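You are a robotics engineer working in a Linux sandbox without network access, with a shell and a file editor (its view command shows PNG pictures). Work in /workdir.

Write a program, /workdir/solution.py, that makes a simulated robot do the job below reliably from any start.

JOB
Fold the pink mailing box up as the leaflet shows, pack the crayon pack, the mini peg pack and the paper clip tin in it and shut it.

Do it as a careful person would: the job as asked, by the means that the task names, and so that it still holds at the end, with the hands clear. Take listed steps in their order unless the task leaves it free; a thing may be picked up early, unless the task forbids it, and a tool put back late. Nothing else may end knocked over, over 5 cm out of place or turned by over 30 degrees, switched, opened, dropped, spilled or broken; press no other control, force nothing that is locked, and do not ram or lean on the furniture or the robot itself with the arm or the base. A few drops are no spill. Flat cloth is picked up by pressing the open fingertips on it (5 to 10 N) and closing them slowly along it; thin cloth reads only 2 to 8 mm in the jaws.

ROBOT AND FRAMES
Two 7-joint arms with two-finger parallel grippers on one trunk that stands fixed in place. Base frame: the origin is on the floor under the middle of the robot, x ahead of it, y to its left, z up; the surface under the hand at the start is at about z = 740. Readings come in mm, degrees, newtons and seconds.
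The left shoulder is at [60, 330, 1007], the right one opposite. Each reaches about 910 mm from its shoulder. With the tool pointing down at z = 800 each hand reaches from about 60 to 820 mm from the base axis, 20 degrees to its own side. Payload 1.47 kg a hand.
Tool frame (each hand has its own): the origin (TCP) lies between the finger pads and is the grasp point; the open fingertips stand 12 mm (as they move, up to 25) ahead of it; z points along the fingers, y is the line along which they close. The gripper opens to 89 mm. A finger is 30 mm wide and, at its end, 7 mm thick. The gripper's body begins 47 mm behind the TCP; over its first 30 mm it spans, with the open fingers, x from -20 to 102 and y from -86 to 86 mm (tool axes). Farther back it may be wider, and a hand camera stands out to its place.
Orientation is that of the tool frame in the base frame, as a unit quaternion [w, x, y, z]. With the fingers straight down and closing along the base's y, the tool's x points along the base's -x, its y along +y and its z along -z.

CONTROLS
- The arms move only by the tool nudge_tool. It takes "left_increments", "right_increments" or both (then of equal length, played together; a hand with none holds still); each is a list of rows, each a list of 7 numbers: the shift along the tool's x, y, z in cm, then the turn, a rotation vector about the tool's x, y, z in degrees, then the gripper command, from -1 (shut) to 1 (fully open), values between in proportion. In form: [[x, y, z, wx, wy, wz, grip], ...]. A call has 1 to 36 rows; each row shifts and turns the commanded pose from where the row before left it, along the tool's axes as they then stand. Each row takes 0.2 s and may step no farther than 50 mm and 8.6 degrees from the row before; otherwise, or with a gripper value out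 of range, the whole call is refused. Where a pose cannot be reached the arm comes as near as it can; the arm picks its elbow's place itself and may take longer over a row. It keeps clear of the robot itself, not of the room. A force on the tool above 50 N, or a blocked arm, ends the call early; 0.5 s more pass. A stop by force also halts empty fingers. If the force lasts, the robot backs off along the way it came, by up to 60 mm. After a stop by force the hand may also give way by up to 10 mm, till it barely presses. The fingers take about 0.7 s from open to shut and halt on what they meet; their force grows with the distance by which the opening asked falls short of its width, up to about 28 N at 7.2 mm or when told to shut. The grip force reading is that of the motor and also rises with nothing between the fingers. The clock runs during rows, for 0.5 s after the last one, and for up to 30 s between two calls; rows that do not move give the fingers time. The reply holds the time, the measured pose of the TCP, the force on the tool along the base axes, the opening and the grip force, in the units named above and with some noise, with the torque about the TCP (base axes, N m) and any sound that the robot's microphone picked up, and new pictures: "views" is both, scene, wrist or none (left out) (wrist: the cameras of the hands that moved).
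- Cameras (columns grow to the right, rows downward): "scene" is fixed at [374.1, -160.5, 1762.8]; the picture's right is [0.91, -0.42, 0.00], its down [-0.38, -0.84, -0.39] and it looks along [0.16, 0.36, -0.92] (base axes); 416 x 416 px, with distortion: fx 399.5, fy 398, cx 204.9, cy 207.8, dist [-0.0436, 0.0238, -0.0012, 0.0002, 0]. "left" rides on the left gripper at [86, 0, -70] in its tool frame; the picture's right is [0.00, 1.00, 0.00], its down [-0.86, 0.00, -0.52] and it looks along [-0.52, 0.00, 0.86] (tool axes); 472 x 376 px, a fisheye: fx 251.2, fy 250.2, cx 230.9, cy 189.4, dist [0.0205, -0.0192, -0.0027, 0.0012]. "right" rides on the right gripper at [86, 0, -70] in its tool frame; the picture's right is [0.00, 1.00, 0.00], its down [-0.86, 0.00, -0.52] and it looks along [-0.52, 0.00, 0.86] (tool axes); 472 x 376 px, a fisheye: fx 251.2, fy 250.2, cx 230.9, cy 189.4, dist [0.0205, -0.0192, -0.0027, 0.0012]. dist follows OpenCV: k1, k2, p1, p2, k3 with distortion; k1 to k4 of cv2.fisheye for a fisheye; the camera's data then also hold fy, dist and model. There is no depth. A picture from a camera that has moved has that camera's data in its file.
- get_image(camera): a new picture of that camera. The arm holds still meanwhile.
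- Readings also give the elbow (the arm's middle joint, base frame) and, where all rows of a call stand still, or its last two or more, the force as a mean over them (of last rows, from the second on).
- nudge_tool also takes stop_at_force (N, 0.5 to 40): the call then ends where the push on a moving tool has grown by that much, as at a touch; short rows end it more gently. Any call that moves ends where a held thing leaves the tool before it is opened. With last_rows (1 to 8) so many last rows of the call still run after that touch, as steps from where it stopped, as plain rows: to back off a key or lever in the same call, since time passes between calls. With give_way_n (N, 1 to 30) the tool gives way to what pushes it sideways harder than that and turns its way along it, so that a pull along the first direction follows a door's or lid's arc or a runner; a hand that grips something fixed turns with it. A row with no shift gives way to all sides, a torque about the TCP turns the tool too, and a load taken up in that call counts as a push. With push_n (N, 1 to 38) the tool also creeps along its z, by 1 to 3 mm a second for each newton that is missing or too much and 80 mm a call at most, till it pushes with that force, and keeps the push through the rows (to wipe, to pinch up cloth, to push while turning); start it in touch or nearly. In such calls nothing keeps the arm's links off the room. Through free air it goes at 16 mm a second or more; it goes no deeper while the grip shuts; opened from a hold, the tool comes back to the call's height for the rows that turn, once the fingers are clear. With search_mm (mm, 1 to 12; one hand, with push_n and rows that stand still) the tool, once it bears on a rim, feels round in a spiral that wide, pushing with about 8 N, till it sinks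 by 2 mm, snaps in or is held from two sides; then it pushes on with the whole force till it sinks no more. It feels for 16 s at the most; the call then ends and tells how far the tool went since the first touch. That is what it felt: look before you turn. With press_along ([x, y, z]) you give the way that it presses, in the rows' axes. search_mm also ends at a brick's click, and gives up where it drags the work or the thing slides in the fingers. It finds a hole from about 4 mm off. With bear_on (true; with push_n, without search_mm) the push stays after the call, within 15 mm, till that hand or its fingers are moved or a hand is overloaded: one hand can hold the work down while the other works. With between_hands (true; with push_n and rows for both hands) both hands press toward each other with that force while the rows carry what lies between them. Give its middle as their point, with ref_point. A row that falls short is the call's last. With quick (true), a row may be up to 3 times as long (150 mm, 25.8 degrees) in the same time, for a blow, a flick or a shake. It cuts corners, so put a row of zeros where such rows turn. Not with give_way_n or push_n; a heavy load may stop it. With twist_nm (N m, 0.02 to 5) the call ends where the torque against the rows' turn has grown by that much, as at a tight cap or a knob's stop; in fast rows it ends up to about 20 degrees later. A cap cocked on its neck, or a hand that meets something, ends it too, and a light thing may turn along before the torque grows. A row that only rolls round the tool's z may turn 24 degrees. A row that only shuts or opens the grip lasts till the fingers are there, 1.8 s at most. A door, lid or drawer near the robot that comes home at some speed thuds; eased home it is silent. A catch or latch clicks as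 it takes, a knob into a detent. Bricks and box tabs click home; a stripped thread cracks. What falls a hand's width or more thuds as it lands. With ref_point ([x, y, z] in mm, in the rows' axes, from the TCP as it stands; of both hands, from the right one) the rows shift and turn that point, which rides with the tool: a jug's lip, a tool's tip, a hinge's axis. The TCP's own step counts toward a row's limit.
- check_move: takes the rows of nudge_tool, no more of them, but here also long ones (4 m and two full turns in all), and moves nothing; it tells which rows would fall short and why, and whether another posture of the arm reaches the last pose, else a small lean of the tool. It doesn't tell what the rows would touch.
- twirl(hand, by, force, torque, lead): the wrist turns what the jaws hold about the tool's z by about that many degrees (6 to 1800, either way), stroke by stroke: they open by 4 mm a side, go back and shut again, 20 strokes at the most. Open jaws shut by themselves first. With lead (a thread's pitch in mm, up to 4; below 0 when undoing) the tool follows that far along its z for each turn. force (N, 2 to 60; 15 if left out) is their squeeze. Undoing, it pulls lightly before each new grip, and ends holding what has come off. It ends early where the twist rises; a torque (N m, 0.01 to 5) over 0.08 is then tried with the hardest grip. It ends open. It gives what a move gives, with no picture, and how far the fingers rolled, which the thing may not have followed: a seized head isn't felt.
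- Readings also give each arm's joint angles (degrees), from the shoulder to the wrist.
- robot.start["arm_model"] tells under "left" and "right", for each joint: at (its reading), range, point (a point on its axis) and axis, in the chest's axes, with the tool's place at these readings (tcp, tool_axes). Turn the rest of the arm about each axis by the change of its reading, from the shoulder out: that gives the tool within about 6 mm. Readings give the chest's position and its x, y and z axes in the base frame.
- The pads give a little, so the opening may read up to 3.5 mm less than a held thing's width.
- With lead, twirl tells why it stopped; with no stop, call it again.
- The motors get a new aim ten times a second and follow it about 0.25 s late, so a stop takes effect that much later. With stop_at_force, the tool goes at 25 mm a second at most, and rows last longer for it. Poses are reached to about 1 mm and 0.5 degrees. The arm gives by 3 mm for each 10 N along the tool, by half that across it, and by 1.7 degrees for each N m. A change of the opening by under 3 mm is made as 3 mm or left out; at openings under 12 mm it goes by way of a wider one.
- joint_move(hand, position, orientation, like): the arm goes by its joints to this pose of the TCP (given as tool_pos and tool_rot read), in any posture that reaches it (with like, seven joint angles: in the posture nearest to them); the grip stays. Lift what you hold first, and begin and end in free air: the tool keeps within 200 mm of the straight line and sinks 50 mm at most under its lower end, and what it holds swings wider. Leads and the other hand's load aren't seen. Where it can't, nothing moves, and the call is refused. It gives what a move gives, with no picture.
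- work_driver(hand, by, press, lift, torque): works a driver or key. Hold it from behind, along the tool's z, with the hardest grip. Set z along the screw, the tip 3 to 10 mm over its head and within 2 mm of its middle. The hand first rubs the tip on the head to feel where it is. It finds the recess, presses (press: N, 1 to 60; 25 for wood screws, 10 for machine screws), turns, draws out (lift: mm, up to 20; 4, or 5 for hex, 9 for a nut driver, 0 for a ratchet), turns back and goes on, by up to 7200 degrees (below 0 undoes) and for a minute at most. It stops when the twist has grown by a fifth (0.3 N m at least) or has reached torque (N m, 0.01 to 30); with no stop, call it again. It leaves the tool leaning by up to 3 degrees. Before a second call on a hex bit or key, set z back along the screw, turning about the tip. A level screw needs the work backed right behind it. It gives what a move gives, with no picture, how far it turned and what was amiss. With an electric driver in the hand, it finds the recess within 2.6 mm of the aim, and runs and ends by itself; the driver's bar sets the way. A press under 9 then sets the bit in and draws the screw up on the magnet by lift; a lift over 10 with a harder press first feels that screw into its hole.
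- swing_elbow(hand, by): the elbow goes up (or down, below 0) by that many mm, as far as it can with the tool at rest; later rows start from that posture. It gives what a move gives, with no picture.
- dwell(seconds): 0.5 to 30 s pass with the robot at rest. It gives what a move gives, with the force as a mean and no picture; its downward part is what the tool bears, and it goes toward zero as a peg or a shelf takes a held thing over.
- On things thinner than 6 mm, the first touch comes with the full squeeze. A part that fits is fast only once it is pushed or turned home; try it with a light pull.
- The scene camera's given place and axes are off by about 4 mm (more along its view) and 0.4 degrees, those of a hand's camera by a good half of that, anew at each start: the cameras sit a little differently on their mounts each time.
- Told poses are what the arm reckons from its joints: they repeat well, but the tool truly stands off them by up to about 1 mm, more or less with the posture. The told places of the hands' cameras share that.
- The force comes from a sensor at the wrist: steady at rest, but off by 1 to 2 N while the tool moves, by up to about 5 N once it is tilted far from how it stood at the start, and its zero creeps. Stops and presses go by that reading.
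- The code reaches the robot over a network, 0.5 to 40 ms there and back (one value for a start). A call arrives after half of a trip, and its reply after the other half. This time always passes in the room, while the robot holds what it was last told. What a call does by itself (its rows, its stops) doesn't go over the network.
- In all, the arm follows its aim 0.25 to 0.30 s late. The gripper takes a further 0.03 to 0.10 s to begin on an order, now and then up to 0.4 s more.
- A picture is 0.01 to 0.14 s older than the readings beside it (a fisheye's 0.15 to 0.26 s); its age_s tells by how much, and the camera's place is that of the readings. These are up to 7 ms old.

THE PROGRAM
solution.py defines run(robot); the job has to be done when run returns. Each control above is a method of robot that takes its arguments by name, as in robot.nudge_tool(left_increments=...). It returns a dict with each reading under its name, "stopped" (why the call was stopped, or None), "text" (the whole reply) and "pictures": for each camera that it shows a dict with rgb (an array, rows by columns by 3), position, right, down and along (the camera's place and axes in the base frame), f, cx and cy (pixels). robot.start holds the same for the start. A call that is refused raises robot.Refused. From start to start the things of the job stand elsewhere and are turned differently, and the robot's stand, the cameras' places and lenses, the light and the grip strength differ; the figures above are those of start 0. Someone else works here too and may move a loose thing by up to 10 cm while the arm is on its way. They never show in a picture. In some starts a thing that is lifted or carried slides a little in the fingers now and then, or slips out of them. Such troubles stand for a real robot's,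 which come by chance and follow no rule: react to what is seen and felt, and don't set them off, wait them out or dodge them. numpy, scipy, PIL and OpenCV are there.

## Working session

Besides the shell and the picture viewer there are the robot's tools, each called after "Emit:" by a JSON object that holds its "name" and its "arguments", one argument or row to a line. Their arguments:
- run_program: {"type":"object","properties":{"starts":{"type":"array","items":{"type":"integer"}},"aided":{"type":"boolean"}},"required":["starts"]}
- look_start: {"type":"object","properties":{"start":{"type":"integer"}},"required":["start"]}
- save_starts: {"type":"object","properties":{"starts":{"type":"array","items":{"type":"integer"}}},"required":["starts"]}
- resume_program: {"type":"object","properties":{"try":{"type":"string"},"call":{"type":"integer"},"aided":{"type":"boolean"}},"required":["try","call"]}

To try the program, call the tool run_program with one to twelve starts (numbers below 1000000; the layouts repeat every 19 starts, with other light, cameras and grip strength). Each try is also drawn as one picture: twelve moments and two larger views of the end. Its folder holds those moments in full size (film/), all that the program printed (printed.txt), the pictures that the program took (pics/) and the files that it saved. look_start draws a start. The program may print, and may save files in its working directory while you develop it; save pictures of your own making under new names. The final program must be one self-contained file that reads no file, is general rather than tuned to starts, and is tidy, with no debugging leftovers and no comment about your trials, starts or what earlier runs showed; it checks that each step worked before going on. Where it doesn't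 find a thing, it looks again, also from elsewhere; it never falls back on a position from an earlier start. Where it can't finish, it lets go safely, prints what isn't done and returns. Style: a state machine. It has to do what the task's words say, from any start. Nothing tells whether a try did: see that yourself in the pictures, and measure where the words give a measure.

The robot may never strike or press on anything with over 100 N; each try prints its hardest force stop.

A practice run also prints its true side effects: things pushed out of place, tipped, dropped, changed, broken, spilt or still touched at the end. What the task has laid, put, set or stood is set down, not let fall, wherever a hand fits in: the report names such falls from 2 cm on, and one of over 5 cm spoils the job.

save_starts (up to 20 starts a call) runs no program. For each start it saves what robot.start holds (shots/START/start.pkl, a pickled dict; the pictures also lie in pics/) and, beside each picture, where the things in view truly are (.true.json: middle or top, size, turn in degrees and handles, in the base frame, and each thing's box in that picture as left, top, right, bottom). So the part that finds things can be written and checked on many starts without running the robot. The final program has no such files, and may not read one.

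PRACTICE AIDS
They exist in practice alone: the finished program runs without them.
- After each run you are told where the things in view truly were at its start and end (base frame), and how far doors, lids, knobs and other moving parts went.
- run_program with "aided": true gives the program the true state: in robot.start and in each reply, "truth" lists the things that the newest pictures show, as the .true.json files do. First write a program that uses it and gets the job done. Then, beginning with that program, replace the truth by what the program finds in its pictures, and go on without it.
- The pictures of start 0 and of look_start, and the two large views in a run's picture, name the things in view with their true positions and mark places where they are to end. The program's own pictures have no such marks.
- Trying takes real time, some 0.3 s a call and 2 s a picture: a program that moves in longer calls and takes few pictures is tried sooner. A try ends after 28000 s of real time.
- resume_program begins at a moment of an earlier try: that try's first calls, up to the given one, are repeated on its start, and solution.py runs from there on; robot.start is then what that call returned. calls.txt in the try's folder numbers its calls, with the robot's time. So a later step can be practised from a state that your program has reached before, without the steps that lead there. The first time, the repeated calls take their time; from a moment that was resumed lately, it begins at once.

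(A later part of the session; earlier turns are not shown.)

View /workdir/v/a.png

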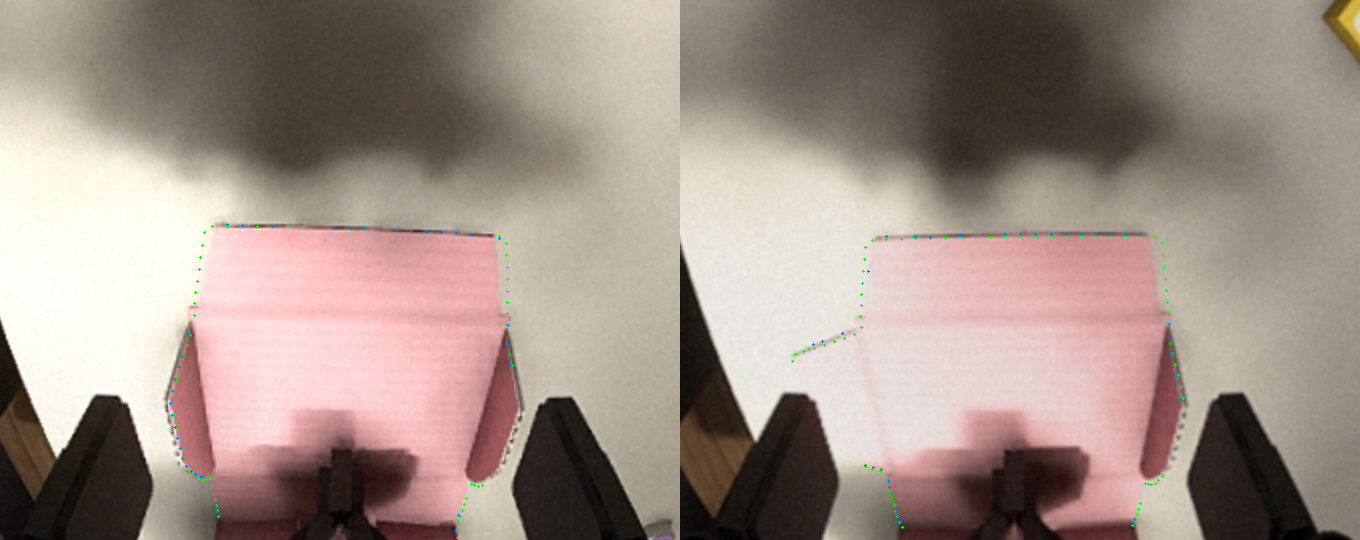

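```bash
cd /workdir && wc -l src/*.py && cat src/a_head.py src/b_model.py src/c_vision.py
```

```text
  113 src/a_head.py
  190 src/b_model.py
  280 src/c_vision.py
  115 src/d_arms.py
  188 src/e_plan.py
  709 src/f_job.py
  140 src/z_debug.py
 1735 total
"""Fold the pink mailing box as its leaflet shows, pack three things in it and shut it.

Lengths are in mm, angles in degrees, forces in newtons. In the box's own frame the origin lies on
the table under the middle of the bottom, x points to the front wall, y across the box and z up.
The box is first dragged to a work place where its front points to the robot's right, so that the
right hand works at the front and the left hand at the lid. One hand always holds the card down
while the other one folds; creases are bent past their aim, because the card springs back.
"""
from collections import Counter
from contextlib import suppress
from itertools import product

import cv2
import numpy as np
from scipy.optimize import least_squares
from scipy.spatial.transform import Rotation

TABLE = 740.0
EX, EY, EZ = np.eye(3)
OTHER = {'left': 'right', 'right': 'left'}
SIDE = {'left': 1, 'right': -1}
SHOULDER = {hand: np.array([60.0, 330 * sign, 1007]) for hand, sign in SIDE.items()}
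WRIST = 247.0
PLATFORM_EDGE, ROOM_WIDTH = 180.0, 520.0
FRONT_HAND, BACK_HAND = 'right', 'left'
WORK_ANGLE = -90.0


class Trouble(Exception):
    """A step did not work; it may be tried again."""


# ------------------------------------------------------------------------------------- geometry

def vec(*values):
    return np.array(values, float)


def sin(angle):
    return np.sin(np.radians(angle))


def cos(angle):
    return np.cos(np.radians(angle))


def wrap(angle, period=360):
    return (angle + period / 2) % period - period / 2


def length(vector):
    return np.linalg.norm(vector, axis=-1)


def heading(angle):
    return vec(cos(angle), sin(angle), 0)


def azimuth(vector):
    return float(np.degrees(np.arctan2(vector[1], vector[0])))


def turn(rotation_vector):
    return Rotation.from_rotvec(np.radians(rotation_vector)).as_matrix()


def turn_between(first, second):
    """The rotation vector from one orientation to another, in the axes of the first."""
    return np.degrees(Rotation.from_matrix(first.T @ second).as_rotvec())


def downward(roll, toward=0.0, lean=0.0):
    """A tool that points down with its camera at azimuth `roll`, its wrist leaning `toward`."""
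    return turn(lean * heading(toward + 90)) @ turn(roll * EZ) @ np.diag([1.0, -1.0, -1.0])


def lean_and_roll(rot):
    """Splits a downward tool's orientation into a lean (rotation vector) and a roll."""
    axis = np.cross(EZ, -rot[:, 2])
    lean = axis / (length(axis) + 1e-12) * np.degrees(np.arctan2(length(axis), -rot[2, 2]))
    return lean, azimuth(turn(-lean) @ rot[:, 0])


def steps(first, last, size):
    """Even steps of at most `size` from `first` (left out) to `last`."""
    return np.linspace(first, last, int(np.ceil(abs(last - first) / size - 1e-9)) + 1)[1:]


def grid(xs, ys, z):
    x, y = np.meshgrid(xs, ys, indexing='ij')
    return np.stack([x, y, np.full(x.shape, float(z))], -1)


class Frame:
    """A place and a heading on the table."""

    def __init__(self, x, y, angle):
        self.origin, self.angle, self.axes = vec(x, y, TABLE), float(angle), turn(angle * EZ)

    def world(self, points):
        return np.asarray(points, float) @ self.axes.T + self.origin

    def local(self, points):
        return (np.asarray(points, float) - self.origin) @ self.axes

    def moved(self, x, y, angle=0.0):
        return Frame(self.origin[0] + x, self.origin[1] + y, self.angle + angle)

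    def pose(self, point, rot, spot=(0, 0, 0)):
        """The tool pose that puts `spot` (tool axes) at `point`, both `point` and `rot` local."""
        return self.world(vec(*point) - rot @ vec(*spot)), self.axes @ rot


# --------------------------------------------------------------------------------------- models

CARD = 3.0
HALF_DEPTH, HALF_WIDTH = 66.5, 86.5
WALL, LID, FLAP, WING = 53.5, 122.0, 45.0, 44.6
EAR_HINGE, WING_HINGE = 63.5, 81.4
RIM = WALL + CARD
LID_HINGE = vec(-HALF_DEPTH, 0, WALL + CARD / 2)
SIDE_BEND, EAR_BEND, PINCH_HEIGHT = 142.0, {1: 150.0, -1: 160.0}, 20.0
SPRING = 0.58


class Panel:
    """One panel of the blank: its outline as it lies flat, and the crease that joins its parent."""

    def __init__(self, parent, hinge, out, outline):
        self.parent, self.hinge, self.out = parent, vec(*hinge, CARD / 2), vec(*out, 0)
        self.outline = np.array([(x, y, CARD / 2) for x, y in outline])
        self.reach = float(np.max((self.outline - self.hinge) @ self.out))
        self.low, self.high = self.outline.min(0) - CARD / 2 * EZ, self.outline.max(0) + CARD / 2 * EZ
        points, normals = [], []
        for start, end in zip(self.outline, np.roll(self.outline, -1, 0)):
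            count = int(round(length(end - start) / 7))
            normal = np.cross(end - start, EZ) / length(end - start)
            normal *= np.sign(normal @ (start - self.outline.mean(0)))
            points += [start + (end - start) * (i + 0.5) / count for i in range(count)]
            normals += [normal] * count
        self.points, self.normals = np.array(points), np.array(normals)
        face = grid(*[np.linspace(a, b, int((b - a) / 5) + 2) for a, b in zip(self.low[:2], self.high[:2])], CARD / 2)
        face = face.reshape(-1, 3)
        self.face = face[(((face[:, None] - self.points) * self.normals).sum(2) < 0.5).all(1)]
        self.cut = ~self.on_crease(self.points) if parent else np.zeros(len(points), bool)

    def on_crease(self, points):
        return np.abs((points - self.hinge) @ self.out) < 0.6

    def ray(self, angle):
        """The direction from the crease to the free edge, at this fold angle."""
        return self.out * cos(angle) + EZ * sin(angle)


def side(sign):
    return 'side%+d' % sign


def ear(end, sign):
    return '%s ear%+d' % ('front' if end > 0 else 'back', sign)


def wing(sign):
    return 'wing%+d' % sign


def make_panels():
    def strip(parent, start, end, width, end_width):
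        outline = [(start, width), (end, end_width), (end, -end_width), (start, -width)]
        return Panel(parent, (start, 0), (np.sign(end - start), 0), outline)

    panels = {'bottom': strip(None, -HALF_DEPTH, HALF_DEPTH, HALF_WIDTH, HALF_WIDTH),
              'front wall': strip('bottom', HALF_DEPTH, 120, 86.5, 86.5),
              'wall top': strip('front wall', 120, 126.5, 84, 84),
              'inner wall': strip('wall top', 126.5, 178, 83, 80),
              'back wall': strip('bottom', -HALF_DEPTH, -120, 86.5, 86.5),
              'lid': strip('back wall', -120, -242, WING_HINGE, WING_HINGE),
              'flap': strip('lid', -242, -242 - FLAP, 80, 70)}
    side_shape = [(-EAR_HINGE, HALF_WIDTH), (-EAR_HINGE, 138), (EAR_HINGE, 138), (EAR_HINGE, HALF_WIDTH)]
    ear_shape = [(EAR_HINGE, 89.5), (EAR_HINGE, 136.5), (105, 136.5), (122, 127), (122, 89.5)]
    wing_shape = [(-124, WING_HINGE), (-127, 92), (-133, 101), (-145, 112), (-160, 120), (-175, 126),
                  (-220, 126), (-235, WING_HINGE)]
    for s in (1, -1):
        panels[side(s)] = Panel('bottom', (0, s * HALF_WIDTH), (0, s), [(x, s * y) for x, y in side_shape])
        panels[wing(s)] = Panel('lid', (0, s * WING_HINGE), (0, s), [(x, s * y) for x, y in wing_shape])
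        for e in (1, -1):
            panels[ear(e, s)] = Panel(side(s), (e * EAR_HINGE, 0), (e, 0), [(e * x, s * y) for x, y in ear_shape])
    for panel in panels.values():
        if panel.parent:
            panels[panel.parent].cut &= ~panel.on_crease(panels[panel.parent].points)
    return panels


PANELS = make_panels()
BLANK_MIDDLE = vec(-55, 0, 0)
BLANK_PARTS = [(vec(-54.5, 0), vec(232.5, 87)), (vec(-56.5, 0), vec(178.5, 138))]


def family(name):
    """A panel and all that hang on it."""
    return [name] + [n for child, panel in PANELS.items() if panel.parent == name for n in family(child)]


def place_panels(frame, angles):
    """For each panel, the rotation and shift that take its flat outline to where it is now."""
    places = {'bottom': (frame.axes, frame.origin)}
    for name, panel in PANELS.items():
        if panel.parent:
            rot, shift = places[panel.parent]
            if angles.get(name):
                folded = rot @ turn(angles[name] * np.cross(panel.out, EZ))
                rot, shift = folded, shift + (rot - folded) @ panel.hinge
            places[name] = rot, shift
    return places


def face_points(frame, angles):
    """Points all over the box's panels."""
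    return np.vstack([PANELS[name].face @ rot.T + shift for name, (rot, shift) in place_panels(frame, angles).items()])


def tip(width):
    """How far the fingertips stand ahead of the TCP at this opening."""
    return float(np.interp(width, [0, 11, 22, 45, 67, 89], [24.4, 25, 25.1, 23.4, 19.5, 12.2]))


def hand_blocks(width):
    """The hand's outline as blocks in tool axes: (lower corner, upper corner) each."""
    half, end, knuckle = width / 2, tip(width), np.interp(width, [0, 44, 89], [53, 71, 86])
    link = (knuckle + half + 12) / 2
    return np.array([[(-15, half, end - 55), (15, half + 11.5, end)],
                     [(-15, -half - 11.5, end - 55), (15, -half, end)],
                     [(-13, half, -45), (13, link, -28)],
                     [(-13, -link, -45), (13, -half, -28)],
                     [(-13, -knuckle, -62), (13, knuckle, -45)],
                     [(-22, -51, -100), (31, 51, -45)],
                     [(-36, -46, -155), (36, 46, -100)],
                     [(-56, -17, -118), (-30, 17, -82)],
                     [(-42, -42, -292), (42, 42, -155)],
                     [(36, -6, -125), (80, 6, -88)],
                     [(76, -17, -98), (110, 17, -66)]], float)


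def hand_corners(position, rot, width):
    """Points all over the hand, in the base frame."""
    points = [np.stack(np.meshgrid(*[np.linspace(a, b, int((b - a) / 30) + 2) for a, b in block.T]), -1)
              .reshape(-1, 3) for block in hand_blocks(width)]
    return np.vstack(points) @ rot.T + position


def hand_gap(first, second):
    """The least distance between two hands, each given as (position, orientation, opening)."""
    gaps = []
    for one, (position, rot, width) in ((first, second), (second, first)):
        points, blocks = ((hand_corners(*one) - position) @ rot)[:, None], hand_blocks(width)
        outside = np.maximum(blocks[:, 0] - points, points - blocks[:, 1])
        gaps.append((length(np.maximum(outside, 0)) + np.minimum(outside.max(2), 0)).min())
    return min(gaps)


def reach_left(hand, position, rot):
    """How much farther from its shoulder the arm could take this pose."""
    wrist = position - WRIST * rot[:, 2] - SHOULDER[hand]
    aside = length(wrist - (wrist @ rot[:, 2]) * rot[:, 2])
    return 649 - np.hypot(aside - 76, wrist @ rot[:, 2])


def blocked(eye, points, blocks):
    """Which sight lines from `eye` to `points` pass one of the blocks (rot, shift, low, high)."""
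    hit = np.zeros(len(points), bool)
    for rot, shift, low, high in blocks:
        start, way = (eye - shift) @ rot, (points - eye) @ rot + 1e-9
        near, far = (low - start) / way, (high - start) / way
        enter, leave = np.minimum(near, far).max(1), np.maximum(near, far).min(1)
        hit |= (enter < leave) & (leave > 0) & (enter < 1)
    return hit


THING_HEIGHT = 16.0


class Thing:
    """A thing to pack: the sizes of its top and its label, its colour, and its place across the box."""

    def __init__(self, name, size, label, colour, berth):
        self.name, self.size, self.label, self.colour, self.berth = name, size, label, colour, berth
        self.round = size[0] == size[1]
        self.radius = size[0] / 2 if self.round else np.hypot(*size) / 2
        self.frame, self.floor, self.packed = None, 0.0, False
        top = grid(*[np.linspace(-extent / 2, extent / 2, int(extent / 5) + 2) for extent in size], THING_HEIGHT)
        self.top = top[length(top[..., :2]) < self.radius + 1]


# The leaflet is a board that leans back; its pink drawings lie at (across, up the slope) on it.
LEAFLET_WIDTH, LEAFLET_SLOPE, LEAFLET_DEPTH = 420.0, 54.0, 195.0
LEAFLET_DRAWINGS = [(-100, 52), (105, 48), (-153, 142), (-52, 142), (48, 142), (153, 145),
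                    (-157, 228), (-55, 235), (50, 235), (155, 235)]
LEAFLET_BOARD = np.array([(x, y, x * np.tan(np.radians(LEAFLET_SLOPE)) + 5)
                          for x in np.arange(0, LEAFLET_DEPTH, 5) for y in np.arange(-210, 211, 5)])
LEAFLET_FOOTPRINT = np.array([(0, y, 0) for y in range(-210, 211, 30)]
                             + [(x, y, 0) for x in range(30, 200, 40) for y in (-210, 210)], float)


# --------------------------------------------------------------------------------------- vision

CREASE_SPREAD, MOUNT_SPREAD = 3.0, [2, 2, 2, 0.25, 0.25, 0.25]


def pink(r, g, b):
    return np.minimum(r + b - 2 * g, 4 * (r - b) + 0.2)


def teal(r, g, b):
    return np.minimum(g - r, 1.5 * (b - r))


def yellow(r, g, b):
    return np.minimum(g - b, r - b)


def purple(r, g, b):
    return np.minimum(b - g, 2 * (b - r))


class Camera:
    """What is learnt about a hand's camera: its colour cast and how it sits on its mount."""

    def __init__(self):
        self.white = None
        self.mount = np.zeros(6)


class Picture:
    """A fisheye picture, with the hands that stand in its way."""

    def __init__(self, data, camera, hands):
        self.data, self.camera = data, camera
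        self.eye = vec(*data['position'])
        self.axes = np.array([data['right'], data['down'], data['along']], float)
        self.rgb = cv2.GaussianBlur(np.asarray(data['rgb'], np.float32), (0, 0), 0.6)
        self.blocks = [(rot, position, low - 4, high + 4) for position, rot, width in hands
                       for low, high in hand_blocks(width)[:9 if length(position - self.eye) < 115 else None]]
        self.bright = self.rgb.mean(2)
        if camera.white is None:
            plain = self.rgb[(self.bright > 90) & (self.rgb.max(2) < 245)]
            camera.white = np.median(plain / plain.mean(1, keepdims=True), 0).astype(np.float32)
        red, green, blue = np.moveaxis(self.rgb, 2, 0)
        self.card = (red + blue - 2 * green) / (cv2.GaussianBlur(self.bright, (0, 0), 5) + 15)

    def colour(self, measure):
        """A colour measure of each pixel, whatever the light."""
        balanced = self.rgb / self.camera.white
        return measure(*np.moveaxis(balanced / (balanced.mean(2, keepdims=True) + 15), 2, 0))

    def project(self, points, mount=None):
        mount = self.camera.mount if mount is None else mount
        rays = (points - self.eye) @ self.axes.T - mount[:3]
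        rays = rays - np.cross(np.radians(mount[3:]), rays)
        radius = length(rays[..., :2]) + 1e-9
        angle = np.minimum(np.arctan2(radius, rays[..., 2]), 1.4)
        bent = angle * np.polyval(list(self.data['dist'])[::-1] + [1], angle ** 2)
        focal, centre = vec(self.data['f'], self.data['fy']), vec(self.data['cx'], self.data['cy'])
        return rays[..., :2] * (bent / radius)[..., None] * focal + centre

    def shows(self, points, margin=2):
        """Which points lie inside the picture with no hand before them."""
        flat = points.reshape(-1, 3)
        pixels = self.project(flat)
        seen = ((pixels >= margin) & (pixels < vec(*self.bright.shape[::-1]) - 1 - margin)).all(1)
        seen &= length(pixels - vec(self.data['cx'], self.data['cy'])) < self.data['f'] - margin
        seen[seen] = ~blocked(self.eye, flat[seen], self.blocks)
        return seen.reshape(points.shape[:-1])

    def read(self, image, points):
        return read_pixels(image, self.project(points))


def read_pixels(image, pixels):
    pixels = np.asarray(pixels, np.float32)
    rows = pixels.reshape(len(pixels), -1, 2)
    values = cv2.remap(image, rows, None, cv2.INTER_LINEAR, borderMode=cv2.BORDER_REPLICATE)
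    return values.reshape(pixels.shape[:-1])


def pink_evidence(pictures, points):
    """From -1 to 1, how surely the pictures show pink at these points; near cameras count more."""
    votes, weights = np.zeros(points.shape[:-1]), np.zeros(points.shape[:-1])
    for picture in pictures:
        colour, bright = picture.read(picture.colour(pink), points), picture.read(picture.bright, points)
        vote = np.clip((colour - 0.1) / 0.07, -1, 1)
        vote[bright < 30] = -0.3
        washed_out = (bright > 228) & (vote < 0)
        weight = (picture.shows(points) & ~washed_out) * (300 / length(points - picture.eye)) ** 2
        votes, weights = votes + vote * weight, weights + weight
    return (votes / (weights + 0.03)).astype(np.float32)


def find_box(pictures, angles, headings=range(-180, 180, 3)):
    """Where on the table the box, folded this far, matches the pink best; None if nowhere well."""
    cell, storey, half = 5.0, 25.0, 55
    xs, ys = np.arange(-100, 1150, cell), np.arange(-750, 750, cell)
    points = face_points(Frame(0, 0, 0), angles) - BLANK_MIDDLE - TABLE * EZ
    layers = np.round(points[:, 2] / storey).astype(int).clip(0)
    evidence = [pink_evidence(pictures, grid(xs, ys, TABLE + CARD + storey * k)) for k in range(layers.max() + 1)]
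    best = (0.0, None)
    for angle in headings:
        patterns = np.zeros((len(evidence), 2 * half + 1, 2 * half + 1), np.float32)
        np.add.at(patterns, (layers, *np.round((points @ turn(angle * EZ).T)[:, :2].T / cell + half).astype(int)), 1)
        shadow = cv2.morphologyEx(np.uint8(patterns.any(0)), cv2.MORPH_CLOSE, np.ones((3, 3)))
        patterns[0] -= cv2.dilate(shadow, np.ones((9, 9))) - shadow
        match = sum(cv2.matchTemplate(*pair, cv2.TM_CCORR) for pair in zip(evidence, patterns)) / np.abs(patterns).sum()
        i, j = np.unravel_index(match.argmax(), match.shape)
        if match[i, j] > best[0]:
            origin = Frame(xs[i + half], ys[j + half], angle).world(-BLANK_MIDDLE)
            best = match[i, j], Frame(*origin[:2], angle)
    return best[1] if best[0] > 0.25 else None


def card_edges(picture, places, names):
    """The points of these panels' edges where the picture should show the pink end.

    Gives each point's panel, its flat place, its pixel and the picture's direction out of the pink.
    """
    blocks = {name: (*places[name], PANELS[name].low, PANELS[name].high) for name in PANELS}
    owners, flats, pixels, normals = [], [], [], []
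    for name in names:
        panel, (rot, shift) = PANELS[name], places[name]
        eye = (picture.eye - shift) @ rot
        flat = panel.points + CARD / 2 * (np.sign(eye[2] - CARD / 2) * EZ - panel.normals * ~panel.cut[:, None])
        sight = (eye - flat) / length(eye - flat)[:, None]
        facing = np.abs(sight[:, 2])
        depth = (2.5 / np.maximum(facing, 0.2))[:, None] * panel.normals
        edge, inner, outer = (p @ rot.T + shift for p in (flat, flat - depth, flat + depth))
        others = [block for other, block in blocks.items() if other != name]
        rim = panel.cut & ((sight * panel.normals).sum(1) > 0.5)
        use = (facing > 0.12) & picture.shows(edge, 6) & ~blocked(picture.eye, inner, others)
        beyond = np.where(rim[:, None], edge + 2 * sight @ rot.T, outer - 150 * sight @ rot.T)
        use &= ~blocked(picture.eye, beyond, others)
        pixel = picture.project(edge)
        along = picture.project(edge + np.cross(panel.normals, EZ) @ rot.T) - pixel
        normal = along[:, ::-1] * [1, -1] / (length(along)[:, None] + 1e-9)
        normal *= np.sign((normal * (picture.project(outer) - pixel)).sum(1))[:, None]
        owners += [name] * int(use.sum())
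        flats.append(flat[use])
        pixels.append(pixel[use])
        normals.append(normal[use])
    return np.array(owners), np.vstack(flats), np.vstack(pixels), np.vstack(normals)


def pink_drop(picture, pixels, normals, offsets):
    """How much the pink fades across each edge point, at these offsets along its normal."""
    across = normals[:, None, None] * offsets[:, None, None]
    along = (normals[:, ::-1] * [1, -1])[:, None, None] * np.arange(-2, 3)[:, None]
    middle, half = pixels[:, None, None] + across + along, 1.3 * normals[:, None, None]
    return (read_pixels(picture.card, middle - half) - read_pixels(picture.card, middle + half)).mean(2)


def match_edges(picture, places, names, search):
    """Finds the edges in the picture, within `search` mm of where they are expected."""
    owners, flats, pixels, normals = card_edges(picture, places, names)
    if len(owners) == 0:
        return owners, flats, pixels, normals
    span = max(2.5, search * picture.data['f'] / length(places['bottom'][1] - picture.eye))
    offsets = np.arange(-np.ceil(span), np.ceil(span) + 0.1, 0.5)
    drop = pink_drop(picture, pixels, normals, offsets)
    best = np.clip((drop * (1 - 0.3 * (offsets / span) ** 2)).argmax(1), 1, len(offsets) - 2)
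    before, peak, after = (drop[np.arange(len(best)), best + k] for k in (-1, 0, 1))
    good = (peak > 0.05) & (peak >= before) & (peak > after)
    found = offsets[best] + 0.25 * (before - after) / np.minimum(before - 2 * peak + after, -1e-6)
    return owners[good], flats[good], (pixels + normals * found[:, None])[good], normals[good]


def fit_box(pictures, frame, angles, names, free=(), cameras=(), searches=(8, 4, 2)):
    """Fits the box's place, the `free` creases and the `cameras`' mounts to the panels' edges.

    Gives the frame, the angles, and the share of the expected edge points that agree with them.
    """
    spread = vec(10, 10, 4, *[CREASE_SPREAD] * len(free), *MOUNT_SPREAD * len(cameras))

    def unpack(values):
        changed = {**angles, **{name: angles.get(name, 0) + values[3 + i] for i, name in enumerate(free)}}
        return frame.moved(*values[:3]), changed, dict(zip(cameras, values[3 + len(free):].reshape(-1, 6)))

    def misses(values):
        moved, changed, mounts = unpack(values)
        places, parts = place_panels(moved, changed), []
        for picture, (owners, flats, pixels, normals) in zip(pictures, matches):
            points = np.zeros_like(flats)
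            for name in set(owners):
                points[owners == name] = flats[owners == name] @ places[name][0].T + places[name][1]
            parts.append(((picture.project(points, mounts.get(picture.camera)) - pixels) * normals).sum(1))
        return np.concatenate(parts)

    def costs(values, scale):
        miss = misses(values) / scale
        return np.r_[scale * np.sign(miss) * np.sqrt(np.log1p(miss ** 2)), values / spread]

    values = np.concatenate([np.zeros(3 + len(free))] + [camera.mount for camera in cameras])
    for search in searches:
        matches = [match_edges(p, place_panels(*unpack(values)[:2]), names, search) for p in pictures]
        values = least_squares(costs, values, args=(search / 3,), x_scale=spread, max_nfev=15).x
        for camera, mount in unpack(values)[2].items():
            camera.mount = mount
    return (*unpack(values)[:2], int((np.abs(misses(values)) < 1.2).sum()))


def crease_angle(pictures, frame, angles, name, most):
    """The fold angle at which a panel's edges stand out best."""
    def strength(angle):
        places, drops = place_panels(frame, {**angles, name: angle}), [[]]
        for picture in pictures:
            _, _, pixels, normals = card_edges(picture, places, family(name))
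            if len(pixels):
                drops.append(pink_drop(picture, pixels, normals, vec(-1, 0, 1)).mean(1))
        drops = np.concatenate(drops)
        return np.clip(drops, -0.2, 0.2).sum() / (len(drops) + 5)

    return float(max(np.arange(0, most + 1, 2.0), key=strength))


def find_thing(picture, thing, around, span, height=THING_HEIGHT):
    """Looks for a thing's top within `span` of a point; gives its frame and how well it matches."""
    cell = 1.0 if span < 200 else 2.5
    size = int((thing.radius + 15) / cell)
    xs, ys = (c + np.arange(-int(span / cell) - size, int(span / cell) + size + 1) * cell for c in around[:2])
    top = grid(xs, ys, TABLE + height)
    evidence = np.sqrt(np.clip(picture.read(picture.colour(thing.colour), top) / 0.8, 0.05, 1)) * picture.shows(top)
    spots = grid(*[np.arange(-size, size + 1) * cell] * 2, 0)
    best = (0.0, None)
    for angle in [0] if thing.round else np.arange(0, 180, 2 * cell):
        local = np.abs(spots @ turn(angle * EZ))[..., :2]
        if thing.round:
            outside = length(local) - thing.label[0] / 2
            bands = (outside > -5) & (outside < 0), (outside > 0) & (outside < 5), (outside > 8) & (outside < 14)
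        else:
            outside, off_label = ((local - vec(*extent) / 2).max(-1) for extent in (thing.size, thing.label))
            bands = (off_label > 0) & (outside < 0), (off_label > -5) & (off_label < 0), (outside > 8) & (outside < 14)
        pattern = sum(weight * band / band.sum() for weight, band in zip((1, -0.7, -0.5), bands))
        match = cv2.matchTemplate(evidence.astype(np.float32), pattern.astype(np.float32), cv2.TM_CCORR)
        i, j = np.unravel_index(match.argmax(), match.shape)
        if match[i, j] > best[0]:
            best = float(match[i, j]), Frame(xs[i + size], ys[j + size], angle)
    return best[1], best[0]


def find_leaflet(pictures):
    """The frame at the middle of the leaflet's foot, its x pointing away from the robot."""
    drawings = np.array(LEAFLET_DRAWINGS, float)
    gaps = np.array([(x, y) for x in (-104, 0, 104) for y in (100, 190)] + [(x, 50) for x in (-180, -15, 45, 170)])
    across, up = np.vstack([drawings, gaps]).T
    spots = np.stack([up * cos(LEAFLET_SLOPE), -across, up * sin(LEAFLET_SLOPE)], -1)
    weights = np.r_[np.full(len(drawings), 1 / len(drawings)), np.full(len(gaps), -1 / len(gaps))]
    images = [cv2.GaussianBlur(np.clip(p.colour(pink), 0, 0.3) * (p.bright > 45), (0, 0), 2.5) for p in pictures]
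    best = (0.0, None)
    for xs, ys, angles in ((np.arange(-250, 251, 12), np.arange(-400, 401, 12), range(-40, 41, 4)),
                           (np.arange(-15, 16, 3), np.arange(-15, 16, 3), range(-4, 5))):
        middle = best[1] or Frame(780, 50, 0)
        feet = (grid(xs, ys, 0) + middle.origin).reshape(-1, 1, 3)
        for angle in middle.angle + np.array(angles):
            points = feet + spots @ turn(angle * EZ).T
            score = sum(p.read(image, points) @ weights for p, image in zip(pictures, images)) / len(pictures)
            if score.max() > best[0]:
                best = score.max(), Frame(*feet[score.argmax(), 0, :2], angle)
    return best[1], best[0]


def find_table_edge(pictures):
    """The frame on the table's near edge, its x pointing onto the table."""
    xs, ys = np.arange(100, 420, 2.0), np.arange(-400, 401, 10.0)
    table = grid(xs, ys, TABLE)
    rise = np.zeros((len(xs) - 4, len(ys)))
    for picture in pictures:
        level, seen = np.log(picture.read(picture.bright, table) + 20), picture.shows(table)
        rise += np.clip(level[4:] - level[:-4], 0, 0.8) * seen[4:] * seen[:-4]
    best = (0.0, None)
    for angle in np.arange(-20, 20.1, 0.5):
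        rows = np.arange(len(rise))[:, None] - np.round(ys * np.tan(np.radians(angle)) / 2).astype(int)
        score = (rise[np.clip(rows, 0, len(rise) - 1), np.arange(len(ys))] * (rows >= 0)).mean(1)
        if score.max() > best[0]:
            best = score.max(), Frame(xs[score.argmax() + 2], 0, angle)
    return best[1], best[0]
```

```bash
cd /workdir && cat src/d_arms.py src/e_plan.py
```

```text
# ----------------------------------------------------------------------------------------- arms

HOME_JOINTS = [3, -16, 1, 112, 0, 84, 94]
STILL = (None, None, None)


def wrist_roll(hand, position, rot):
    """About what the arm's last joint reads in this pose; it must not pass 175 either way."""
    return wrap(SIDE[hand] * (lean_and_roll(rot)[1] - azimuth(position - SHOULDER[hand])))


def glide(hand, start, end, via=None, step=45):
    """Poses from `start` to `end`, rolling the way round that the wrist's range allows."""
    corners = np.array([start[0], (start[0] + end[0]) / 2 if via is None else via, end[0]])
    marks = np.r_[0, np.cumsum(length(np.diff(corners, axis=0)) + 1e-6)]
    (first_lean, first_roll), (last_lean, _) = lean_and_roll(start[1]), lean_and_roll(end[1])
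    roll = (azimuth(end[0] - SHOULDER[hand]) - azimuth(start[0] - SHOULDER[hand])
            + SIDE[hand] * (wrist_roll(hand, *end[:2]) - wrist_roll(hand, *start[:2])))
    count = int(max(marks[-1] / step, np.hypot(roll, length(last_lean - first_lean)) / 7.8)) + 1
    return [(vec(*[np.interp(t * marks[-1], marks, column) for column in corners.T]),
             turn(first_lean + (last_lean - first_lean) * t) @ downward(first_roll + roll * t))
            for t in np.linspace(0, 1, count + 1)]


class Arms:
    """Takes the hands through waypoints: (position, orientation, opening), None for 'as it is'."""

    def __init__(self, robot):
        self.robot, self.reply = robot, robot.start
        self.cameras = {hand: Camera() for hand in OTHER}
        self.aim = {hand: (*self.pose(hand), self.width(hand)) for hand in OTHER}

    def pose(self, hand):
        w, x, y, z = self.reply[hand + '_tool_rot']
        return vec(*self.reply[hand + '_tool_pos']), Rotation.from_quat([x, y, z, w]).as_matrix()

    def width(self, hand):
        return self.reply[hand + '_width']

    def force(self, hand):
        return vec(*self.reply[hand + '_contact_force'])

    def take_pose_as_aim(self, hand):
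        self.aim[hand] = (*self.pose(hand), self.aim[hand][2])

    def divide(self, hand, way, step, angle):
        """The way in single rows."""
        last, track = self.aim[hand], []
        for waypoint in way:
            position, rot, width = (old if new is None else new for old, new in zip(last, (*waypoint, None)))
            rotation = turn_between(last[1], rot)
            count = max(1, int(np.ceil(max(length(position - last[0]) / step, length(rotation) / angle) - 1e-6)))
            track += [(last[0] + (position - last[0]) * t, last[1] @ turn(rotation * t), width)
                      for t in np.arange(1, count + 1) / count]
            last = position, rot, width
        return track

    def move(self, hand, way, step=48, angle=8.4, carrying=False, **options):
        """Follows the way; tells whether the touch asked for with stop_at_force ended it."""
        while way:
            track, last, rows = self.divide(hand, way, step, angle), self.aim[hand], []
            for position, rot, width in track[:36]:
                row = [*((position - last[0]) @ last[1] / 10), *turn_between(last[1], rot), min(width / 44.5 - 1, 1)]
                rows.append([float(value) for value in row])
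                last = position, rot, width
            self.reply = self.robot.nudge_tool(**{hand + '_increments': rows}, **options)
            self.aim[hand], way, why = last, track[36:], self.reply['stopped']
            astray = length(self.pose(hand)[0] - last[0]) > 2 and length(self.force(hand)) < 2.5
            if why or astray or 'push_n' in options:
                self.take_pose_as_aim(hand)
            if why and 'as was asked' in why:
                return True
            if why and ('left the tool' not in why or carrying):
                raise Trouble(why)
            if why:
                way = track[int(why.split('row ')[1].split()[0]) - 1:]
        return False

    def arrive(self, hand, way, **options):
        """Follows a way through free air and comes to rest at its end."""
        goal = self.divide(hand, way, 48, 8.4)[-1][0]
        self.move(hand, list(way) + [STILL] * 2, **options)
        self.take_pose_as_aim(hand)
        if length(self.pose(hand)[0] - goal) > 25:
            raise Trouble('the %s hand does not get there' % hand)

    def shift(self, hand, by, width=None, **options):
        return self.move(hand, [(self.aim[hand][0] + by, None, width)], **options)

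    def grip(self, hand, width):
        """Sets the opening and gives what it reads then."""
        self.move(hand, [(None, None, width)] * 4)
        return self.width(hand)

    def push(self, hand, way, force, direction, **options):
        along = [float(value) for value in direction @ self.aim[hand][1]]
        self.move(hand, way, push_n=force, press_along=along, **options)

    def unwind(self, hand, position, rot):
        """Goes by the joints to a pose high over the table, into the arm's roomiest posture."""
        x, y, z, w = Rotation.from_matrix(rot).as_quat().tolist()
        self.reply = self.robot.joint_move(hand=hand, position=position.tolist(), orientation=[w, x, y, z],
                                           like=HOME_JOINTS)
        self.take_pose_as_aim(hand)
        if self.reply['stopped']:
            raise Trouble(self.reply['stopped'])

    def wait(self, seconds):
        self.reply = self.robot.dwell(seconds=seconds)

    def look(self, hand):
        data = self.robot.get_image(camera=hand)['pictures'][hand]
        return Picture(data, self.cameras[hand], [(*self.pose(each), self.width(each)) for each in OTHER])


# ------------------------------------------------------------------------------------- planning

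class Relief:
    """How high the given points stand over each spot of the table, widened by a margin."""

    def __init__(self, points, margin):
        heights = np.full((320, 360), TABLE, np.float32)
        np.maximum.at(heights, self.cells(points), points[:, 2])
        self.heights = cv2.dilate(heights, np.ones((2 * (margin // 5) + 1,) * 2, np.uint8))

    @staticmethod
    def cells(points):
        return tuple(np.clip(((points[:, :2] + (200, 900)) / 5).astype(int), 0, (319, 359)).T)

    def lift(self, points):
        """How far these points have to rise to be clear."""
        return float((self.heights[self.cells(points)] - points[:, 2]).max())

    def hits(self, points):
        heights = self.heights[self.cells(points)]
        return bool(((heights > points[:, 2]) & (heights > TABLE)).any())


def fingertip(rot, width, toward):
    """The inner edge of the tip of that finger which stands on the side `toward`, in tool axes."""
    return 0, np.sign(rot[:, 1] @ toward) * width / 2, tip(width)


def pressing(box, point, rot):
    """The pose in which the shut fingertips just touch a level face at `point`."""
    lowest = 15 * abs(rot[2, 0]) + 6 * abs(rot[2, 1])
    return box.pose(vec(*point) + lowest * EZ, rot, (0, 0, tip(0)))


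class Fold:
    """The poses in which one finger scoops a panel up by its free edge and bends it over."""

    def __init__(self, hand, name, along, roll):
        self.hand, self.name, self.panel = hand, name, PANELS[name]
        self.hinge = self.panel.hinge + along * np.abs(np.cross(self.panel.out, EZ))
        self.steep, self.slanted = (downward(roll, azimuth(self.panel.out), lean) for lean in (6, 22))
        self.finger = fingertip(self.slanted, 30, self.panel.out)

    def beside(self, box):
        out = self.panel.out
        return *box.pose(self.hinge + (self.panel.reach + 7) * out, self.steep, fingertip(self.steep, 40, out)), 40

    def at(self, box, point):
        return *box.pose(point, self.slanted, self.finger), 30

    def beyond(self, box, angle):
        return self.at(box, self.hinge + (self.panel.reach + 9) * self.panel.ray(angle))

    def bending(self, box, angle, depth=13):
        ray = self.panel.ray(angle)
        edge = self.hinge + self.panel.reach * ray + CARD / 2 * self.panel.ray(angle - 90)
        return self.at(box, edge + depth * (self.slanted[:, 2] if angle < 68 else -ray))


def ease(hand, position, rot, *_):
    """How far a pose is from the limits of the arm and of the wrist's roll."""
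    return min(reach_left(hand, position, rot) - 10, 160 - abs(wrist_roll(hand, position, rot)))


def plan_first_side(box, relief, edge):
    """Which side to fold where the blank lies, and how; gives the fold and where to hold the card."""
    options = []
    for sign, hand, offset, roll in product((1, -1), OTHER, range(-90, 91, 45), (0, 180)):
        away = offset - 90 * sign
        fold = Fold(hand, side(sign), -30 * cos(away), roll)
        hold = (35 * cos(away), -sign * (25 + 25 * cos(offset)), CARD), downward(away, away, 18)
        holder = *pressing(box, *hold), 0
        poses = [fold.beside(box)] + [fold.bending(box, angle) for angle in (30, 90, SIDE_BEND)]
        wrists = [(p - WRIST * rot[:, 2])[1] for p, rot, _ in (poses[-1], holder)]
        margins = [min(ease(hand, *pose) for pose in poses), ease(OTHER[hand], *holder),
                   SIDE[hand] * (wrists[0] - wrists[1]) - 40, edge.local(poses[0][0])[0] - 35]
        if min(margins) > -40:
            margins.append(2 * min(hand_gap(pose, holder) for pose in poses[2:]) - 10)
            margins.append(-100 if any(relief.hits(hand_corners(*pose)) for pose in poses + [holder]) else 100)
            options.append((min(margins) + 0.1 * np.minimum(margins, 100).mean(), fold, hold))
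    if not options:
        raise Trouble('no side of the blank is within reach')
    return max(options, key=lambda option: option[0])[1:]


def blank_distance(points):
    """How far points, given in the box's frame, lie outside the flat blank."""
    return np.minimum(*[length(np.maximum(np.abs(points[..., :2] - middle) - half, 0)) for middle, half in BLANK_PARTS])


def plan_slide(box, goal, turning, hand, pinch, leaflet, things, edge):
    """The frames through which to drag the blank so that it stays clear of all else, and their cost."""
    spots = np.vstack([leaflet.world(LEAFLET_FOOTPRINT)] + [thing.frame.origin for thing in things])
    radii = np.r_[np.full(len(LEAFLET_FOOTPRINT), 30), [thing.radius + 20 for thing in things]]
    weights = np.r_[np.full(len(LEAFLET_FOOTPRINT), 20), [0.5] * len(things)]
    corners = np.array([(*(middle + half * signs), 0) for middle, half in BLANK_PARTS
                        for signs in product((1, -1), (1, -1))])
    start = box.world(BLANK_MIDDLE)
    middles = grid(np.arange(start[0] % 20 + 260, 780, 20), np.arange(start[1] % 20 - 360, 440, 20), TABLE)
    moves = list(product(range(-2, 3), range(-2, 3)))
    angles = box.angle + np.r_[np.zeros(6), np.linspace(0, turning, int(abs(turning) / 8) + 2), np.full(6, turning)]
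    cost, choices = 1e6 * (length(middles - start) > 1), []
    for angle in angles:
        axes = turn(angle * EZ)
        origins = middles - axes @ BLANK_MIDDLE
        outline, grip = origins[:, :, None] + corners @ axes.T, origins + axes @ pinch
        near = np.maximum(radii - blank_distance((spots - origins[:, :, None]) @ axes), 0) @ weights
        limits = [outline[..., 0].min(2) - PLATFORM_EDGE, ROOM_WIDTH - np.abs(outline[..., 1]).max(2),
                  edge.local(origins)[..., 0] - 90, 690 - length((grip - SHOULDER[hand])[..., :2]),
                  grip[..., 0] - 280, 150 + SIDE[hand] * grip[..., 1]]
        padded = np.pad(cost, 2, constant_values=1e9)
        ways = np.array([padded[2 - i:, 2 - j:][:len(cost), :cost.shape[1]] + i * i + j * j for i, j in moves])
        cost = ways.min(0) + near + 20 * np.maximum(-np.array(limits), 0).sum(0)
        choices.append(ways.argmin(0))
    cell = np.unravel_index(length(middles - goal.world(BLANK_MIDDLE)).argmin(), cost.shape)
    total, frames = cost[cell], [Frame(*goal.origin[:2], angles[-1])]
    for angle, choice in zip(angles[::-1], choices[::-1]):
        frames.insert(0, Frame(*(middles[cell] - turn(angle * EZ) @ BLANK_MIDDLE)[:2], angle))
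        cell = tuple(np.subtract(cell, moves[choice[cell]]))
    return total, [box] + frames


def plan_drag(box, goal, sign, leaflet, things, edge):
    """The hand, its roll and the frames for dragging the blank by a raised side, as far as the wrist allows."""
    options, pinch, shortest = [], vec(0, sign * HALF_WIDTH, PINCH_HEIGHT), wrap(goal.angle - box.angle)
    turnings = [shortest] + [shortest - 360 * np.sign(shortest)] * int(abs(shortest) > 130)
    for hand, turning in product(OTHER, turnings):
        cost, frames = plan_slide(box, goal, turning, hand, pinch, leaflet, things, edge)
        for roll in (0, 180):
            rolls = np.unwrap([wrist_roll(hand, *frame.pose(pinch, downward(roll))) for frame in frames], period=360)
            count = int(np.cumprod(np.abs(rolls) < 155).sum())
            if count > 1:
                options.append((cost + 0.3 * np.abs(rolls).max() + 100 * (len(frames) - count),
                                hand, roll, frames, count))
    return min(options, key=lambda option: option[0])[1:]


def plan_parking(thing, hand, others, frames, leaflet, edge):
    """The nearest free spot within the hand's easy reach that these frames of the blank leave free."""
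    def room(points, blanks):
        ahead, across = np.abs(leaflet.local(points)[:, :2] - (LEAFLET_DEPTH / 2, 0)).T
        gaps = [np.maximum(ahead - LEAFLET_DEPTH / 2, across - LEAFLET_WIDTH / 2) - 20]
        gaps += [length(points - other.frame.origin) - other.radius for other in others]
        return np.min(gaps + [blank_distance(frame.local(points)) for frame in blanks], 0) - thing.radius

    spots = grid(np.arange(300, 800, 10), np.arange(-450, 451, 10), TABLE).reshape(-1, 3)
    margins = [room(spots, frames) - 40, room((spots + thing.frame.origin) / 2, []) / 5,
               edge.local(spots)[:, 0] - 50 - thing.radius, 670 - length((spots - SHOULDER[hand])[:, :2]),
               SIDE[hand] * spots[:, 1] + 100]
    return spots[np.argmin(length(spots - thing.frame.origin) - 50 * np.minimum(np.min(margins, 0), 0))]


def plan_pull(thing, relief):
    """The hand and the pose in which its shut fingertips best reach the top of a thing."""
    options = []
    for hand, lean, swerve in product(OTHER, range(0, 61, 10), (0, 30, -30)):
        toward = azimuth(SHOULDER[hand] - thing.frame.origin) + swerve - thing.frame.angle
        pose = pressing(thing.frame, (0, 0, thing.floor + THING_HEIGHT), downward(toward + 180, toward, lean))
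        if not relief.hits(hand_corners(*pose, 0)):
            margin = min(ease(hand, *pose), SIDE[hand] * pose[0][1] + 150, 30)
            options.append((margin - 0.2 * (lean + abs(swerve)), hand, pose))
    if not options:
        raise Trouble('there is no way to reach the %s' % thing.name)
    return max(options, key=lambda option: option[0])[1:]


class Grasp:
    """A way to take a thing from above, across its width or along its length."""

    def __init__(self, hand, thing, roll):
        self.hand, self.thing, self.roll = hand, thing, roll
        self.width = thing.size[0 if roll % 180 else 1]
        self.opening = min(self.width + 22, 88)

    def pose(self, frame, floor):
        return frame.pose((0, 0, floor + 3), downward(self.roll), (0, 0, tip(self.width)))


def plan_grasp(thing, relief, rolls):
    """The easiest grasp that is within reach and clear of all else; None if there is none."""
    options = [(0, None)]
    for hand, roll in product(OTHER, rolls):
        grasp = Grasp(hand, thing, roll)
        position, rot = grasp.pose(thing.frame, thing.floor)
        margin = min(ease(hand, position, rot), ease(hand, position + 75 * EZ, rot), SIDE[hand] * position[1] + 150)
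        if margin > 0 and not relief.hits(hand_corners(position, rot, grasp.opening)):
            options.append((min(margin, 40) + 0.05 * (SIDE[hand] * position[1] + 150), grasp))
    return max(options, key=lambda option: option[0])[1]
```

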